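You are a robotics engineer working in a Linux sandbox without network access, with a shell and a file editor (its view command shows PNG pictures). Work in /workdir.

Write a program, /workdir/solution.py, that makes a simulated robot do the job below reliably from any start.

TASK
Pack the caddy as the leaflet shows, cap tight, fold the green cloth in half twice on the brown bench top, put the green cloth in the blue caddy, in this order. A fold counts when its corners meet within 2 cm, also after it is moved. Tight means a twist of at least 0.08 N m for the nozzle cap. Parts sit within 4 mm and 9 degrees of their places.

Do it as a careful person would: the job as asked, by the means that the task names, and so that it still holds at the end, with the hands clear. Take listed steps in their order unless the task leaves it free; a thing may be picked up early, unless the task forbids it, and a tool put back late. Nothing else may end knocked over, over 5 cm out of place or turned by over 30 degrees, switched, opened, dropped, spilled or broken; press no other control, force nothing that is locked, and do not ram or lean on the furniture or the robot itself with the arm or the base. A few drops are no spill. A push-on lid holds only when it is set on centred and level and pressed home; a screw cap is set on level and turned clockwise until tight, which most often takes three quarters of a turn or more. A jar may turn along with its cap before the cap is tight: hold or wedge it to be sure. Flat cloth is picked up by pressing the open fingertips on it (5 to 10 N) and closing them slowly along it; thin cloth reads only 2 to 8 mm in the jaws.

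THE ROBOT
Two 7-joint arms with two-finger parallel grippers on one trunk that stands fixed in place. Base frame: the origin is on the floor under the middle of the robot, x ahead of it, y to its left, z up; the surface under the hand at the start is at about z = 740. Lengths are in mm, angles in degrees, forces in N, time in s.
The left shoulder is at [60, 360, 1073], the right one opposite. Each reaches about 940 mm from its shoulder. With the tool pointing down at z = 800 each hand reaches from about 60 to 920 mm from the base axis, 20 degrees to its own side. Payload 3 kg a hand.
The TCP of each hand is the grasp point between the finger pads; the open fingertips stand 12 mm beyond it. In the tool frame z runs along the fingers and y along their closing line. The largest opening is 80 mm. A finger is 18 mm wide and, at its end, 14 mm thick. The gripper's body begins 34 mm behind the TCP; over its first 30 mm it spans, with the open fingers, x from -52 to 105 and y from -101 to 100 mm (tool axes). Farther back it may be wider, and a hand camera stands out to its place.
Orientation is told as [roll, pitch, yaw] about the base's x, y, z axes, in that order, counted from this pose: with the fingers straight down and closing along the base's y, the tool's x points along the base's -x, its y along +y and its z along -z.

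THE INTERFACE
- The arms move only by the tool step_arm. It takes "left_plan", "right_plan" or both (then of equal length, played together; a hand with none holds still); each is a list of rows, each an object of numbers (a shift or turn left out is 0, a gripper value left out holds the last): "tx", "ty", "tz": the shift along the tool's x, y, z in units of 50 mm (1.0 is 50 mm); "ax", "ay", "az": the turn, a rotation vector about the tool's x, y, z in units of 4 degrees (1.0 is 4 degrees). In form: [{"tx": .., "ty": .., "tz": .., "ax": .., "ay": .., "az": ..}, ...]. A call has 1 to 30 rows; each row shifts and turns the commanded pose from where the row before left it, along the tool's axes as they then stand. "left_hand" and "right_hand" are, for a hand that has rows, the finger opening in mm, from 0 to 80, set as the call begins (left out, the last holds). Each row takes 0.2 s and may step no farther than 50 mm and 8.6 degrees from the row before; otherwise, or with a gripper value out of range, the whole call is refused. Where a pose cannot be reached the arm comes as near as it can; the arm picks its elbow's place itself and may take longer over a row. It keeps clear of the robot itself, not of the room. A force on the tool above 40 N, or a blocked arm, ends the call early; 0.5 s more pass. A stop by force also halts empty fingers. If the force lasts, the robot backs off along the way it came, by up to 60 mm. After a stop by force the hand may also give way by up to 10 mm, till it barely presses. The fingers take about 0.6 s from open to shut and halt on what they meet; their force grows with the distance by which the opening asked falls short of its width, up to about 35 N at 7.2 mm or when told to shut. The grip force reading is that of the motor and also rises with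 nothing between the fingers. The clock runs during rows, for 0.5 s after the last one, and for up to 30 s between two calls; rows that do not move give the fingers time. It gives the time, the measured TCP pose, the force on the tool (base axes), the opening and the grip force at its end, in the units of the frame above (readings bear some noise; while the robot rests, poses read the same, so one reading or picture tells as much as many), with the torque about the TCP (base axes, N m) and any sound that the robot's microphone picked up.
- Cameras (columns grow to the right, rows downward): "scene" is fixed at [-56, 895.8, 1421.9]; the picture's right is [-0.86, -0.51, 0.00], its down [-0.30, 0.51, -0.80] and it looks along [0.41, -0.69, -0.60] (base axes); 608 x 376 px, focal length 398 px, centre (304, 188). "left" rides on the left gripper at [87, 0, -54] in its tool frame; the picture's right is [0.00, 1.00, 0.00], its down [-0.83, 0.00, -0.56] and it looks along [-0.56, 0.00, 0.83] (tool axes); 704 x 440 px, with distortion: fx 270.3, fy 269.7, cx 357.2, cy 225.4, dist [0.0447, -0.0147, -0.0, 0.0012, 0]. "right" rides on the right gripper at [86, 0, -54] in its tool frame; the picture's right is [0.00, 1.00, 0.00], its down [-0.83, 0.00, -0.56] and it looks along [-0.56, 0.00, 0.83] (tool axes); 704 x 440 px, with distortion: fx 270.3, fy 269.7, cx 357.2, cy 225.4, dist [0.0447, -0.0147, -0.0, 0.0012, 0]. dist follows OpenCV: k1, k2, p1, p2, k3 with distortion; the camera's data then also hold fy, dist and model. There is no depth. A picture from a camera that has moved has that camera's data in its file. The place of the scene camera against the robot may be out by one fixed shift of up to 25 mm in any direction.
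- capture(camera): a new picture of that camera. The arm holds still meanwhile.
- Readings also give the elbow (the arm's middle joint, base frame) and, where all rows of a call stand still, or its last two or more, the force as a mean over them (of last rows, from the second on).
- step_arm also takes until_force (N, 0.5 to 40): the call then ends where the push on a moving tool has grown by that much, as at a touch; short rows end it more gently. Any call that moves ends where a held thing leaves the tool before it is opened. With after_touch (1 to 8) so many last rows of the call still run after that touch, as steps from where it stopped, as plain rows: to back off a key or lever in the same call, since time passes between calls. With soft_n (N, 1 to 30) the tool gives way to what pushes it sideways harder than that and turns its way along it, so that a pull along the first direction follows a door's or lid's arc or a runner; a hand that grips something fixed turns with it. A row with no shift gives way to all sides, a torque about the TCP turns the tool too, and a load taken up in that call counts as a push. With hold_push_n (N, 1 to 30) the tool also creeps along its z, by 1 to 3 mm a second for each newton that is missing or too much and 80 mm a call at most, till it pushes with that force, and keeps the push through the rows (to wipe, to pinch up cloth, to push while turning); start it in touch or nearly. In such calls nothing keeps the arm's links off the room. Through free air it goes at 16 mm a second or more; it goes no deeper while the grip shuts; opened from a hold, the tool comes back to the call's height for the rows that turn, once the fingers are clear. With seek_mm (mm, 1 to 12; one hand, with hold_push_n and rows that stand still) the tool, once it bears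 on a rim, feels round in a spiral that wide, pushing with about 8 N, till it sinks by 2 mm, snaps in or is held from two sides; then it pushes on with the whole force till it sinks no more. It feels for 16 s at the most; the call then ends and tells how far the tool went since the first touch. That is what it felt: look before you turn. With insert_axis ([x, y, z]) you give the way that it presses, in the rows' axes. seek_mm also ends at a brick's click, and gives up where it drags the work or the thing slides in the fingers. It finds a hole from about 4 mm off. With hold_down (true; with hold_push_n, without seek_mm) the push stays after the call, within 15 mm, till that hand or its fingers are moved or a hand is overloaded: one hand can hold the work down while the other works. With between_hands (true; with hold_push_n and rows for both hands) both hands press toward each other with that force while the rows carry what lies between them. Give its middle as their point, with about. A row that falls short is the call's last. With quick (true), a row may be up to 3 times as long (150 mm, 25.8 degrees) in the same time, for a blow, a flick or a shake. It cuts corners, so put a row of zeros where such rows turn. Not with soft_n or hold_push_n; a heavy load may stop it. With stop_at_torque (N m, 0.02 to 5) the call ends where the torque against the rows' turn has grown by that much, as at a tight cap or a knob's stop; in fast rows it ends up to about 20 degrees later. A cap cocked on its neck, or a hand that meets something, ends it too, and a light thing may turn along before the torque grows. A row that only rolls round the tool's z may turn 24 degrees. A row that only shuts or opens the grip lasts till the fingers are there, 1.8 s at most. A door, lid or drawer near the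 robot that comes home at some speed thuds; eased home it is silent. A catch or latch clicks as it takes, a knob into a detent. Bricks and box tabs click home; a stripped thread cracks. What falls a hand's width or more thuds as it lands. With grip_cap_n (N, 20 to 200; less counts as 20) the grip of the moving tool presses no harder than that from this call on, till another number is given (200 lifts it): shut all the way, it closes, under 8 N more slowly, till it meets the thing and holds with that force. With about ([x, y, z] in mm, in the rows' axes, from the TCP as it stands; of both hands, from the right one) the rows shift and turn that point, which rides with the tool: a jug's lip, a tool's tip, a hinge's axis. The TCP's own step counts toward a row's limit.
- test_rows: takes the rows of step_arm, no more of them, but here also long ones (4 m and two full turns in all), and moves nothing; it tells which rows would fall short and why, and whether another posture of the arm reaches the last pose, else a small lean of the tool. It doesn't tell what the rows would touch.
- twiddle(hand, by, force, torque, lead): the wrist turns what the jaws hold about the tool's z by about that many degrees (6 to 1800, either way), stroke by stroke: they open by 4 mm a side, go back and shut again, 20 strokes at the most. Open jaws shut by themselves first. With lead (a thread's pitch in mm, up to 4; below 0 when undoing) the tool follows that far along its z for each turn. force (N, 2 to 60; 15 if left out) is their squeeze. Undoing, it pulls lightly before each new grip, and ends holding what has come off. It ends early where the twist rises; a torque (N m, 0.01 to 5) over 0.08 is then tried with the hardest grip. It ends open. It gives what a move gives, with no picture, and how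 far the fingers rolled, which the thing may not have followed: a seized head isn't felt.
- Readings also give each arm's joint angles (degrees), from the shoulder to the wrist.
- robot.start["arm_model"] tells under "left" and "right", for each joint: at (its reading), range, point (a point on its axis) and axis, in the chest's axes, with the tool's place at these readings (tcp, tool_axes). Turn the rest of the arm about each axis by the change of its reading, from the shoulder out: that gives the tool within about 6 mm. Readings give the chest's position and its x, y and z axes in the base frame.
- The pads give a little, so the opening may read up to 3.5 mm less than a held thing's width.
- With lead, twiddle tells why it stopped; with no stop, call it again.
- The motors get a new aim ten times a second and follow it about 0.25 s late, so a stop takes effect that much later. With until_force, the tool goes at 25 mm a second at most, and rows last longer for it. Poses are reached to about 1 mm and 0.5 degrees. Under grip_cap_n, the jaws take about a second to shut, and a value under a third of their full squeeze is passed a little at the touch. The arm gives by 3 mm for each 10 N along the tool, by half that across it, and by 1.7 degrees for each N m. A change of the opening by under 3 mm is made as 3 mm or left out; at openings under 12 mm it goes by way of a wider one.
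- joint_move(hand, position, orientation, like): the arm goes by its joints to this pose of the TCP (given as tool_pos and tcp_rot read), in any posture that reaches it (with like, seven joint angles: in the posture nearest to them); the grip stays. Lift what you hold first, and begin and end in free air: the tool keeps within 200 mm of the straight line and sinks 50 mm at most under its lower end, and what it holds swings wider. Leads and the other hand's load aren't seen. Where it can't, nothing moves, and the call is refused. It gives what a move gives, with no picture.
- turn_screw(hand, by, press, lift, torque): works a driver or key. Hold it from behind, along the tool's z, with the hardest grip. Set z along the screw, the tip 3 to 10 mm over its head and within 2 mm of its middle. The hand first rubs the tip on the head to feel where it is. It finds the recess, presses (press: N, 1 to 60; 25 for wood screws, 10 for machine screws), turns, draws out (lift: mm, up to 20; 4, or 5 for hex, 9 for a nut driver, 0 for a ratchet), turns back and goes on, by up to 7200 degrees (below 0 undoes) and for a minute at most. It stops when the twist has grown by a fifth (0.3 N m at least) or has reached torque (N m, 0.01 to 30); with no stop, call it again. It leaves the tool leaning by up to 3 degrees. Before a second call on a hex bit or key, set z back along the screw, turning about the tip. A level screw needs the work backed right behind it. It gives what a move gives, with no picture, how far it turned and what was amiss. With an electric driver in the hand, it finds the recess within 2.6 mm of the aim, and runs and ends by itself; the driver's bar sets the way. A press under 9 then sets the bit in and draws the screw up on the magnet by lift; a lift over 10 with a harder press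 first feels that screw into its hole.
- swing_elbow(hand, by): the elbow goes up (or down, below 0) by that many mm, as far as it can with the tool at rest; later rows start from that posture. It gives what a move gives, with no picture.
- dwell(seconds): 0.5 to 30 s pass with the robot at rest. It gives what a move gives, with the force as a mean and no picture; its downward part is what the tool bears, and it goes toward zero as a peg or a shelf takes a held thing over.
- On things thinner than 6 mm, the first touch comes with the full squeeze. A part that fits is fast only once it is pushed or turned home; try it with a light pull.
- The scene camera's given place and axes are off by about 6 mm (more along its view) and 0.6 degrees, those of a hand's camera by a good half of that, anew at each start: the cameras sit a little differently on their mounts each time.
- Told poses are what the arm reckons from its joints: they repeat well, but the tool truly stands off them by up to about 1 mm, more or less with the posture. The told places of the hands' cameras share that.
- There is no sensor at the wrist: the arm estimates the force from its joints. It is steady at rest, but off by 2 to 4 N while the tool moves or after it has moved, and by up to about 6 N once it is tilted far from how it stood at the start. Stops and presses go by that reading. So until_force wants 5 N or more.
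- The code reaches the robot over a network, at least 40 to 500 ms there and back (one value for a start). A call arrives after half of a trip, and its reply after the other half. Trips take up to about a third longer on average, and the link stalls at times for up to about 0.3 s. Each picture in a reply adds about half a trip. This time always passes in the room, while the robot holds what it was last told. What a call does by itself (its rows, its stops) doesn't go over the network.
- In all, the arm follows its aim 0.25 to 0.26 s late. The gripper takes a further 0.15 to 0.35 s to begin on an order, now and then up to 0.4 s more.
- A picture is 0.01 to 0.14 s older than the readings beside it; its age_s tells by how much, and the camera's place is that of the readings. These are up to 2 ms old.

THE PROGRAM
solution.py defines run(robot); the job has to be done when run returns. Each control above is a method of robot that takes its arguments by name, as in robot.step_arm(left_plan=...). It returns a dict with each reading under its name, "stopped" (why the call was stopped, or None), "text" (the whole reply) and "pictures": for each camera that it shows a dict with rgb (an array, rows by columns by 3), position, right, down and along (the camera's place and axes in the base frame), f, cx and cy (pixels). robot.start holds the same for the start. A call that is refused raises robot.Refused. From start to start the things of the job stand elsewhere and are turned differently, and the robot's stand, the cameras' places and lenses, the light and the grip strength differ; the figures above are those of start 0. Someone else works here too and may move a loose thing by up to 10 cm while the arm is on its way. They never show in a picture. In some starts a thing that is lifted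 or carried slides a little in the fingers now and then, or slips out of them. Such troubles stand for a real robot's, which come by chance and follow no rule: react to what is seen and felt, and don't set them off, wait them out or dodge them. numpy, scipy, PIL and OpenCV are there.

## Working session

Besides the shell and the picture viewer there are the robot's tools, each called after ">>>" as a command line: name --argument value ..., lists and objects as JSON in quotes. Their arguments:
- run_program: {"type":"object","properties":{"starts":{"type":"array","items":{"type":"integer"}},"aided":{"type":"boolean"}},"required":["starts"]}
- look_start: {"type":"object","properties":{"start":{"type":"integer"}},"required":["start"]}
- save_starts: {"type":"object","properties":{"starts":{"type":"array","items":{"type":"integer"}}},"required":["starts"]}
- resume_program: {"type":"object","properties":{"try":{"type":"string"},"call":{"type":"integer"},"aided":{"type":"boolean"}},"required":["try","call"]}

Start 0 reads:
time: 0.0
left_tool_pos: [530.6, 158.5, 1014.9]
left_tcp_rot: [0.0, -0.1, 0.0]
left_ft_force: [-0.4, -0.1, -0.1]
left_wrist_torque: [0.02, -0.03, 0.03]
left_grip_width: 80.1
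left_finger_force: 0.1
left_joint angles: [17.8, -2.3, 5.3, 130.1, 0.2, 52.1, 23.0]
left_elbow: [124.2, 330.9, 1391.9]
right_tool_pos: [571.1, -269.8, 1029.4]
right_tcp_rot: [-0.1, 0.1, 0.2]
right_ft_force: [0.0, 0.1, 0.1]
right_wrist_torque: [-0.01, 0.0, 0.0]
right_grip_width: 80.1
right_finger_force: 0.1
right_joint angles: [5.4, -2.1, 4.6, 127.5, 0.1, 54.8, 9.7]
right_elbow: [129.9, -347.1, 1392.0]
chest position: [0.2, 0.1, 1073.0]
chest axes: [[1.0, 0.0004, 0.0], [-0.0004, 1.0, 0.0], [0.0, 0.0, 1.0]]
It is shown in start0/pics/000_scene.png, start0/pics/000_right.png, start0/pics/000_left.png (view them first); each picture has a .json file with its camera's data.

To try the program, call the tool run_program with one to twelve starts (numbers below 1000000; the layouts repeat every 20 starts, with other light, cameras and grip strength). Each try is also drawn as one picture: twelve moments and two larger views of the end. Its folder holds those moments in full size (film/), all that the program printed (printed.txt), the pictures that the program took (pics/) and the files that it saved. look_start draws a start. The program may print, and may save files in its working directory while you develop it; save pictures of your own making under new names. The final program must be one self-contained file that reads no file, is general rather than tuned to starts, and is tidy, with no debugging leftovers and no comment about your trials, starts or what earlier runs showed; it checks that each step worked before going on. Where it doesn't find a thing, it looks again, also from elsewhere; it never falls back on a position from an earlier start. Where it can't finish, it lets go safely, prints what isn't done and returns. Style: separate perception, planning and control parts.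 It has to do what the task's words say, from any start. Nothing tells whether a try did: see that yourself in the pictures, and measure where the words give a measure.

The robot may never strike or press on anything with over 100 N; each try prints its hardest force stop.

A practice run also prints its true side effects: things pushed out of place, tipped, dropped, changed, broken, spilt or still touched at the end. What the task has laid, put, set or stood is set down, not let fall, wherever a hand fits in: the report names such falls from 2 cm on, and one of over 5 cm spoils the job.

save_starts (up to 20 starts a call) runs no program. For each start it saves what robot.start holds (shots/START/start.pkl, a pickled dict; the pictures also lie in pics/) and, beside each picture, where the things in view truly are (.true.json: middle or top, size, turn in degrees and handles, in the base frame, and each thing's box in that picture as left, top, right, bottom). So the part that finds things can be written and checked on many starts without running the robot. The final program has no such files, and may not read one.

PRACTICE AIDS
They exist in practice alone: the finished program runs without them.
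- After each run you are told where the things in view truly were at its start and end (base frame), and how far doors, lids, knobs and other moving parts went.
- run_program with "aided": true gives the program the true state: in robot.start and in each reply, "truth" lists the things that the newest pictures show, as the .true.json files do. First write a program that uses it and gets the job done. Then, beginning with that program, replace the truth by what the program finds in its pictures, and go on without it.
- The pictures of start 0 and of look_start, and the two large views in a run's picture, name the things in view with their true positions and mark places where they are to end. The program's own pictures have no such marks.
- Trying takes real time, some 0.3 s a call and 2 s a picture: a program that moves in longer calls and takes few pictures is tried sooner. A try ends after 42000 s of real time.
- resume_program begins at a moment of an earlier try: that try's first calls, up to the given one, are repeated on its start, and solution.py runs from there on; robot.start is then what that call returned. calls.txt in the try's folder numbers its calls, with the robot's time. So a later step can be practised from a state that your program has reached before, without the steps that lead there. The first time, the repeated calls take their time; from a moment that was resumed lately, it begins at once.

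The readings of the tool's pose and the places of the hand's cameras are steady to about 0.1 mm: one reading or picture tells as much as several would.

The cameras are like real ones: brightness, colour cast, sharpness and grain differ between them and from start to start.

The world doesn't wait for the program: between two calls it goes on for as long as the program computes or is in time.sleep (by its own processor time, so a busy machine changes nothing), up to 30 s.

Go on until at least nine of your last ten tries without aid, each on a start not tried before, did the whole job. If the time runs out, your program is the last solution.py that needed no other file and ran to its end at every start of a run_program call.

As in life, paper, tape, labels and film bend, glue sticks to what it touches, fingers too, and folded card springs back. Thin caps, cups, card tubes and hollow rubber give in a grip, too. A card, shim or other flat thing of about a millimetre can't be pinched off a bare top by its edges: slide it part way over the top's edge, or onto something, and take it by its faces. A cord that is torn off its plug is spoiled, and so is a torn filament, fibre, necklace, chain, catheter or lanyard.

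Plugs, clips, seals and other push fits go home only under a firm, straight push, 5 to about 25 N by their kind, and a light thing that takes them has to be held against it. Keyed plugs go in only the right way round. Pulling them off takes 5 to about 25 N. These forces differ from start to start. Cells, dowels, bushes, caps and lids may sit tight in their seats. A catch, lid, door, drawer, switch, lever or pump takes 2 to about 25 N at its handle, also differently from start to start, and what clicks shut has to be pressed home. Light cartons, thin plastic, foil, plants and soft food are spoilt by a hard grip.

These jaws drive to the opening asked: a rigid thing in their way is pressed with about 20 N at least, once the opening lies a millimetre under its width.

```bash
cd /workdir; ls -laR . | head -50; nproc; free -g; python3 -c "import cv2, numpy, scipy; print(cv2.__version__, numpy.__version__, scipy.__version__)"; cat start0/pics/*.json
```

```text
.:
total 16
drwxr-xr-x  4 agent agent 4096 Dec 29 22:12 .
drwxr-xr-x 22 root  root  4096 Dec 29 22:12 ..
drwxr-xr-x  2 agent agent 4096 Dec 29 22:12 pics
drwxr-xr-x  3 agent agent 4096 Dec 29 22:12 start0

./pics:
total 8
drwxr-xr-x 2 agent agent 4096 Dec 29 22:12 .
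drwxr-xr-x 4 agent agent 4096 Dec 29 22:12 ..

./start0:
total 12
drwxr-xr-x 3 agent agent 4096 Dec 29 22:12 .
drwxr-xr-x 4 agent agent 4096 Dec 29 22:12 ..
drwxr-xr-x 2 agent agent 4096 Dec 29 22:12 pics

./start0/pics:
total 1180
drwxr-xr-x 2 agent agent   4096 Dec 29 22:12 .
drwxr-xr-x 3 agent agent   4096 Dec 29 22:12 ..
-rw-r--r-- 1 agent agent    266 Jan  1  1970 000_left.json
-rw-r--r-- 1 agent agent 413713 Jan  1  1970 000_left.png
-rw-r--r-- 1 agent agent    268 Jan  1  1970 000_right.json
-rw-r--r-- 1 agent agent 384214 Jan  1  1970 000_right.png
-rw-r--r-- 1 agent agent    196 Jan  1  1970 000_scene.json
-rw-r--r-- 1 agent agent 383124 Jan  1  1970 000_scene.png
2
               total        used        free      shared  buff/cache   available
Mem:               3           0           3           0           0           3
Swap:              0           0           0
4.12.0 2.3.5 1.16.1
{"position": [445.1, 158.3, 1068.7], "right": [0.002, 1.0, 0.0006], "down": [0.8265, -0.002, 0.563], "along": [0.563, -0.0007, -0.8265], "f": 270.3, "cx": 357.2, "cy": 225.4, "fy": 269.7, "dist": [0.0447, -0.0147, -0.0, 0.0012, 0], "model": "radial", "age_s": 0.043}{"position": [484.7, -269.7, 1082.0], "right": [-0.0016, 1.0, -0.0014], "down": [0.8285, 0.0021, 0.56], "along": [0.56, -0.0002, -0.8285], "f": 270.3, "cx": 357.2, "cy": 225.4, "fy": 269.7, "dist": [0.0447, -0.0147, -0.0, 0.0012, 0], "model": "radial", "age_s": 0.039}{"position": [-56.0, 895.8, 1421.9], "right": [-0.8627, -0.5057, 0.0], "down": [-0.3016, 0.5144, -0.8028], "along": [0.406, -0.6925, -0.5963], "f": 398.3, "cx": 304.0, "cy": 188.0, "age_s": 0.031}
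```

View /workdir/start0/pics/000_scene.png

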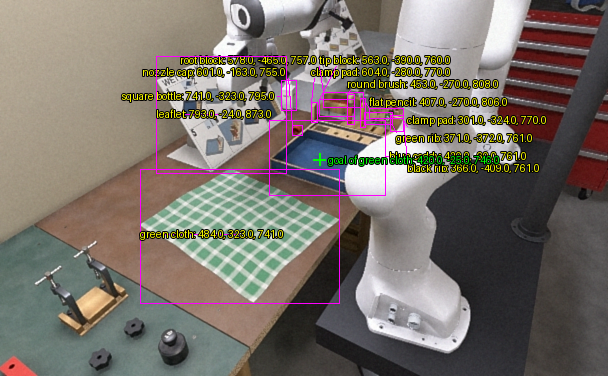

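View /workdir/start0/pics/000_right.png

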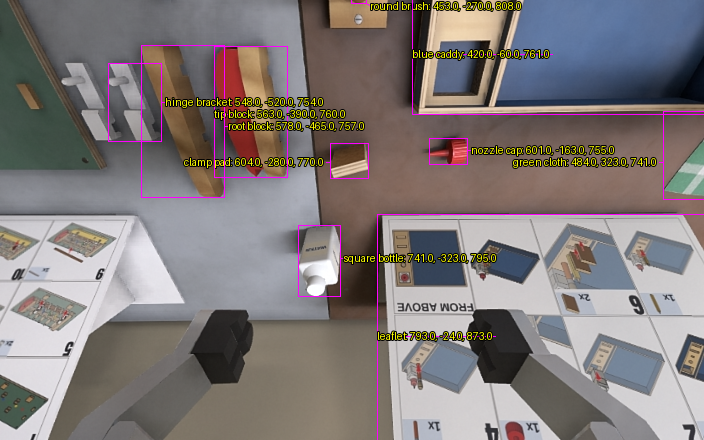

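View /workdir/start0/pics/000_left.png

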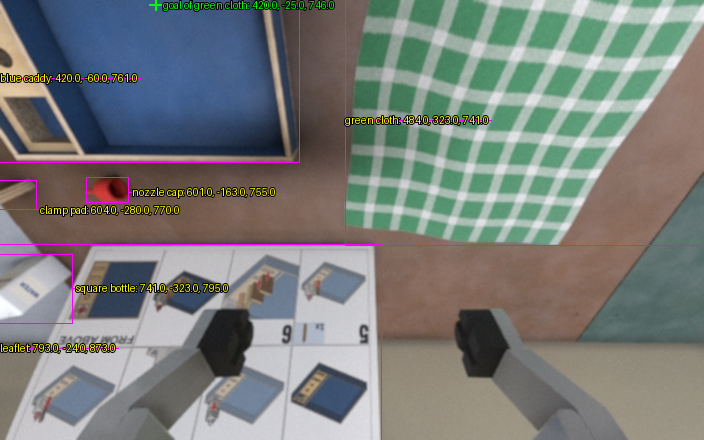

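>>> save_starts --starts '[0,1,2,3,4,5,6,7,8,9,10,11,12,13,14,15,16,17,18,19]'

```text
shots/0: start.pkl, pics/000_scene.true.json, pics/000_right.true.json, pics/000_left.true.json
shots/1: start.pkl, pics/000_scene.true.json, pics/000_right.true.json, pics/000_left.true.json
shots/2: start.pkl, pics/000_scene.true.json, pics/000_right.true.json, pics/000_left.true.json
shots/3: start.pkl, pics/000_scene.true.json, pics/000_right.true.json, pics/000_left.true.json
shots/4: start.pkl, pics/000_scene.true.json, pics/000_right.true.json, pics/000_left.true.json
shots/5: start.pkl, pics/000_scene.true.json, pics/000_right.true.json, pics/000_left.true.json
shots/6: start.pkl, pics/000_scene.true.json, pics/000_right.true.json, pics/000_left.true.json
shots/7: start.pkl, pics/000_scene.true.json, pics/000_right.true.json, pics/000_left.true.json
shots/8: start.pkl, pics/000_scene.true.json, pics/000_right.true.json, pics/000_left.true.json
shots/9: start.pkl, pics/000_scene.true.json, pics/000_right.true.json, pics/000_left.true.json
shots/10: start.pkl, pics/000_scene.true.json, pics/000_right.true.json, pics/000_left.true.json
shots/11: start.pkl, pics/000_scene.true.json, pics/000_right.true.json, pics/000_left.true.json
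shots/12: start.pkl, pics/000_scene.true.json, pics/000_right.true.json, pics/000_left.true.json
shots/13: start.pkl, pics/000_scene.true.json, pics/000_right.true.json, pics/000_left.true.json
shots/14: start.pkl, pics/000_scene.true.json, pics/000_right.true.json, pics/000_left.true.json
shots/15: start.pkl, pics/000_scene.true.json, pics/000_right.true.json, pics/000_left.true.json
shots/16: start.pkl, pics/000_scene.true.json, pics/000_right.true.json, pics/000_left.true.json
shots/17: start.pkl, pics/000_scene.true.json, pics/000_right.true.json, pics/000_left.true.json
shots/18: start.pkl, pics/000_scene.true.json, pics/000_right.true.json, pics/000_left.true.json
shots/19: start.pkl, pics/000_scene.true.json, pics/000_right.true.json, pics/000_left.true.json
```

```bash
cd /workdir; ls shots/0 shots/0/pics; cat shots/0/pics/000_scene.true.json; echo; cat shots/0/pics/000_right.true.json; echo; python3 -c "
import pickle
d=pickle.load(open('shots/0/start.pkl','rb'))
for k,v in d.items():
    if k=='pictures':
        for c,p in v.items(): print(c,{a:(b if a!='rgb' else b.shape) for a,b in p.items()})
    else: print(k,repr(v))
"
```

```text
shots/0:
pics
start.pkl

shots/0/pics:
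000_left.json
000_left.png
000_left.true.json
000_right.json
000_right.png
000_right.true.json
000_scene.json
000_scene.png
000_scene.true.json
{"time_s": 0.0, "things": [{"name": "square bottle", "centre": [741.0, -323.0, 795.0], "size": [44.0, 44.0, 110.0], "yaw": -169.0, "tilt": 0, "foot_top_z": [740.0, 850.0], "box": [281, 80, 296, 110]}, {"name": "round brush", "centre": [453.0, -270.0, 808.0], "size": [22.0, 22.0, 126.0], "yaw": -90.0, "tilt": 0, "foot_top_z": [745.0, 871.0], "box": [347, 94, 354, 124]}, {"name": "flat pencil", "centre": [407.0, -270.0, 806.0], "size": [14.0, 8.0, 122.0], "yaw": -90.0, "tilt": 0, "foot_top_z": [745.0, 867.0], "box": [360, 98, 365, 127]}, {"name": "clamp pad", "centre": [301.0, -324.0, 770.0], "size": [40.0, 12.0, 60.0], "yaw": -11.0, "tilt": 0, "foot_top_z": [740.0, 800.0], "box": [390, 115, 403, 131]}, {"name": "clamp pad", "centre": [604.0, -280.0, 770.0], "size": [40.0, 12.0, 60.0], "yaw": -74.0, "tilt": 0, "foot_top_z": [740.0, 800.0], "box": [311, 102, 317, 122]}, {"name": "nozzle cap", "centre": [601.0, -163.0, 755.0], "size": [30.0, 30.0, 40.0], "yaw": -84.0, "tilt": 90, "foot_top_z": [740.0, 770.0], "box": [292, 125, 302, 135]}, {"name": "green cloth", "centre": [484.0, 323.0, 741.0], "corners": [[262.0, 192.0, 741.0], [662.0, 142.0, 741.0], [698.0, 462.0, 741.0], [299.0, 512.0, 741.0]], "top_z": 741.0, "own_corners": [[299.0, 512.0, 741.0], [262.0, 192.0, 741.0], [662.0, 142.0, 741.0], [698.0, 462.0, 741.0]], "lies_open": 1.0, "box": [140, 169, 339, 303]}, {"name": "brown bench top", "top": [595.0, 135.0, 740.0], "size": [900.0, 680.0], "yaw": -90.0}, {"name": "blue caddy", "top": [420.0, -25.0, 746.0], "size": [214.0, 250.0], "yaw": -90.0}, {"name": "tip block", "centre": [563.0, -390.0, 760.0], "size": [51.0, 137.0, 40.0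], "yaw": -90.0, "tilt": 0, "foot_top_z": [740.0, 780.0], "box": [319, 99, 354, 116]}, {"name": "root block", "centre": [578.0, -465.0, 757.0], "size": [20.0, 167.0, 34.0], "yaw": -90.0, "tilt": 0, "foot_top_z": [740.0, 774.0], "box": [323, 92, 363, 107]}, {"name": "green rib", "centre": [371.0, -372.0, 761.0], "size": [6.0, 155.0, 34.0], "yaw": -90.0, "tilt": 0, "foot_top_z": [744.0, 778.0], "box": [364, 112, 392, 124]}, {"name": "blue caddy", "centre": [420.0, -60.0, 761.0], "size": [296.0, 262.0, 42.0], "yaw": -90.0, "tilt": 0, "foot_top_z": [740.0, 782.0], "box": [269, 120, 385, 195]}, {"name": "leaflet", "centre": [793.0, -24.0, 873.0], "size": [420.0, 193.0, 265.0], "yaw": -90.0, "tilt": 0, "foot_top_z": [740.0, 1005.0], "box": [156, 56, 286, 173]}, {"name": "black rib", "centre": [366.0, -409.0, 761.0], "size": [6.0, 144.0, 34.0], "yaw": -90.0, "tilt": 0, "foot_top_z": [744.0, 778.0], "box": [369, 108, 403, 118]}, {"name": "hinge bracket", "centre": [548.0, -520.0, 754.0], "size": [18.0, 76.0, 28.0], "yaw": -90.0, "tilt": 0, "foot_top_z": [740.0, 768.0]}]}
{"time_s": 0.0, "things": [{"name": "square bottle", "centre": [741.0, -323.0, 795.0], "size": [44.0, 44.0, 110.0], "yaw": -169.0, "tilt": 0, "foot_top_z": [740.0, 850.0], "box": [298, 225, 340, 296]}, {"name": "round brush", "centre": [453.0, -270.0, 808.0], "size": [22.0, 22.0, 126.0], "yaw": -90.0, "tilt": 0, "foot_top_z": [745.0, 871.0], "box": [351, -3, 366, 3]}, {"name": "flat pencil", "centre": [407.0, -270.0, 806.0], "size": [14.0, 8.0, 122.0], "yaw": -90.0, "tilt": 0, "foot_top_z": [745.0, 867.0]}, {"name": "clamp pad", "centre": [301.0, -324.0, 770.0], "size": [40.0, 12.0, 60.0], "yaw": -11.0, "tilt": 0, "foot_top_z": [740.0, 800.0]}, {"name": "clamp pad", "centre": [604.0, -280.0, 770.0], "size": [40.0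, 12.0, 60.0], "yaw": -74.0, "tilt": 0, "foot_top_z": [740.0, 800.0], "box": [330, 143, 368, 178]}, {"name": "nozzle cap", "centre": [601.0, -163.0, 755.0], "size": [30.0, 30.0, 40.0], "yaw": -84.0, "tilt": 90, "foot_top_z": [740.0, 770.0], "box": [429, 138, 467, 164]}, {"name": "green cloth", "centre": [484.0, 323.0, 741.0], "corners": [[262.0, 192.0, 741.0], [662.0, 142.0, 741.0], [698.0, 462.0, 741.0], [299.0, 512.0, 741.0]], "top_z": 741.0, "own_corners": [[299.0, 512.0, 741.0], [262.0, 192.0, 741.0], [662.0, 142.0, 741.0], [698.0, 462.0, 741.0]], "lies_open": 1.0, "box": [663, 111, 727, 199]}, {"name": "brown bench top", "top": [595.0, 135.0, 740.0], "size": [900.0, 680.0], "yaw": -90.0}, {"name": "blue caddy", "top": [420.0, -25.0, 746.0], "size": [214.0, 250.0], "yaw": -90.0}, {"name": "tip block", "centre": [563.0, -390.0, 760.0], "size": [51.0, 137.0, 40.0], "yaw": -90.0, "tilt": 0, "foot_top_z": [740.0, 780.0], "box": [214, 46, 287, 177]}, {"name": "root block", "centre": [578.0, -465.0, 757.0], "size": [20.0, 167.0, 34.0], "yaw": -90.0, "tilt": 0, "foot_top_z": [740.0, 774.0], "box": [141, 45, 224, 197]}, {"name": "green rib", "centre": [371.0, -372.0, 761.0], "size": [6.0, 155.0, 34.0], "yaw": -90.0, "tilt": 0, "foot_top_z": [744.0, 778.0]}, {"name": "blue caddy", "centre": [420.0, -60.0, 761.0], "size": [296.0, 262.0, 42.0], "yaw": -90.0, "tilt": 0, "foot_top_z": [740.0, 782.0], "box": [412, -3, 726, 114]}, {"name": "leaflet", "centre": [793.0, -24.0, 873.0], "size": [420.0, 193.0, 265.0], "yaw": -90.0, "tilt": 0, "foot_top_z": [740.0, 1005.0], "box": [377, 214, 727, 454]}, {"name": "black rib", "centre": [366.0, -409.0, 761.0], "size": [6.0, 144.0, 34.0], "yaw": -90.0, "tilt": 0, "foot_top_z": [744.0, 778.0]}, {"name": "hinge bracket", "centre": [548.0, -520.0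, 754.0], "size": [18.0, 76.0, 28.0], "yaw": -90.0, "tilt": 0, "foot_top_z": [740.0, 768.0], "box": [108, 63, 161, 141]}]}
stopped None
text 'time: 0.0\nleft_tool_pos: [530.6, 158.5, 1014.9]\nleft_tcp_rot: [0.0, -0.1, 0.0]\nleft_ft_force: [-0.4, -0.1, -0.1]\nleft_wrist_torque: [0.02, -0.03, 0.03]\nleft_grip_width: 80.1\nleft_finger_force: 0.1\nleft_joint angles: [17.8, -2.3, 5.3, 130.1, 0.2, 52.1, 23.0]\nleft_elbow: [124.2, 330.9, 1391.9]\nright_tool_pos: [571.1, -269.8, 1029.4]\nright_tcp_rot: [-0.1, 0.1, 0.2]\nright_ft_force: [0.0, 0.1, 0.1]\nright_wrist_torque: [-0.01, 0.0, 0.0]\nright_grip_width: 80.1\nright_finger_force: 0.1\nright_joint angles: [5.4, -2.1, 4.6, 127.5, 0.1, 54.8, 9.7]\nright_elbow: [129.9, -347.1, 1392.0]\nchest position: [0.2, 0.1, 1073.0]\nchest axes: [[1.0, 0.0004, 0.0], [-0.0004, 1.0, 0.0], [0.0, 0.0, 1.0]]'
time 0.0
left_tool_pos [530.6, 158.5, 1014.9]
left_tcp_rot [0.0, -0.1, 0.0]
left_ft_force [-0.4, -0.1, -0.1]
left_wrist_torque [0.02, -0.03, 0.03]
left_grip_width 80.1
left_finger_force 0.1
left_joint angles [17.8, -2.3, 5.3, 130.1, 0.2, 52.1, 23.0]
left_elbow [124.2, 330.9, 1391.9]
right_tool_pos [571.1, -269.8, 1029.4]
right_tcp_rot [-0.1, 0.1, 0.2]
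right_ft_force [0.0, 0.1, 0.1]
right_wrist_torque [-0.01, 0.0, 0.0]
right_grip_width 80.1
right_finger_force 0.1
right_joint angles [5.4, -2.1, 4.6, 127.5, 0.1, 54.8, 9.7]
right_elbow [129.9, -347.1, 1392.0]
chest position [0.2, 0.1, 1073.0]
chest axes [[1.0, 0.0004, 0.0], [-0.0004, 1.0, 0.0], [0.0, 0.0, 1.0]]
scene {'position': array([ -56. ,  895.8, 1421.9]), 'right': array([-0.8627, -0.5057,  0.    ]), 'down': array([-0.3016,  0.5144, -0.8028]), 'along': array([ 0.406 , -0.6925, -0.5963]), 'f': 398.3, 'cx': 304.0, 'cy': 188.0, 'age_s': 0.031, 'rgb': (376, 608, 3)}
right {'position': array([ 484.7, -269.7, 1082. ]), 'right': array([-0.0016,  1.    , -0.0014]), 'down': array([0.8285, 0.0021, 0.56  ]), 'along': array([ 5.600e-01, -2.000e-04, -8.285e-01]), 'f': 270.3, 'cx': 357.2, 'cy': 225.4, 'fy': 269.7, 'dist': array([ 0.0447, -0.0147, -0.    ,  0.0012,  0.    ]), 'model': 'radial', 'age_s': 0.039, 'rgb': (440, 704, 3)}
left {'position': array([ 445.1,  158.3, 1068.7]), 'right': array([2.e-03, 1.e+00, 6.e-04]), 'down': array([ 0.8265, -0.002 ,  0.563 ]), 'along': array([ 5.630e-01, -7.000e-04, -8.265e-01]), 'f': 270.3, 'cx': 357.2, 'cy': 225.4, 'fy': 269.7, 'dist': array([ 0.0447, -0.0147, -0.    ,  0.0012,  0.    ]), 'model': 'radial', 'age_s': 0.043, 'rgb': (440, 704, 3)}
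arm_model {'left': {'at': [17.82, -2.3, 5.34, 130.08, 0.23, 52.15, 22.97], 'range': [[-164.0, 164.0], [-99.0, 99.0], [-164.0, 164.0], [6.0, 174.0], [-164.0, 164.0], [-33.0, 179.0], [-209.0, 119.0]], 'point': [[60.0, 360.0, 0.0], [60.0, 360.0, 0.0], [48.0, 363.9, 315.7], [123.7, 331.4, 319.0], [449.5, 192.8, 148.9], [449.5, 192.8, 148.9], [530.6, 158.4, 42.0]], 'axis': [[0.0, 0.0, -1.0], [0.3061, 0.952, 0.0], [0.0381, -0.0123, -0.9992], [0.3933, 0.9194, 0.0037], [-0.7274, 0.3087, 0.6128], [0.3911, 0.9204, 0.0006], [-0.0012, -0.0002, 1.0]], 'slides': [False, False, False, False, False, False, False], 'tcp': [530.7, 158.4, -58.0], 'tool_axes': [[-1.0, 0.0009, -0.0012], [0.0009, 1.0, 0.0002], [0.0012, 0.0002, -1.0]]}, 'right': {'at': [5.36, -2.13, 4.61, 127.48, 0.11, 54.8, 9.73], 'range': [[-164.0, 164.0], [-99.0, 99.0], [-164.0, 164.0], [6.0, 174.0], [-164.0, 164.0], [-33.0, 179.0], [-209.0, 119.0]], 'point': [[60.0, -360.0, 0.0], [60.0, -360.0, 0.0], [48.3, -361.1, 315.8], [129.5, -346.8, 318.8], [485.1, -284.8, 163.9], [485.1, -284.8, 163.9], [571.5, -269.9, 56.6]], 'axis': [[0.0, 0.0, 1.0], [-0.0935, 0.9956, 0.0], [-0.037, -0.0035, 0.9993], [-0.1731, 0.9849, -0.003], [0.8035, 0.1394, -0.5787], [-0.172, 0.9851, -0.0015], [-0.0024, -0.0019, -1.0]], 'slides': [False, False, False, False, False, False, False], 'tcp': [571.2, -270.1, -43.4], 'tool_axes': [[-1.0, -0.0031, 0.0024], [-0.0031, 1.0, -0.0019], [-0.0024, -0.0019, -1.0]]}}
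```

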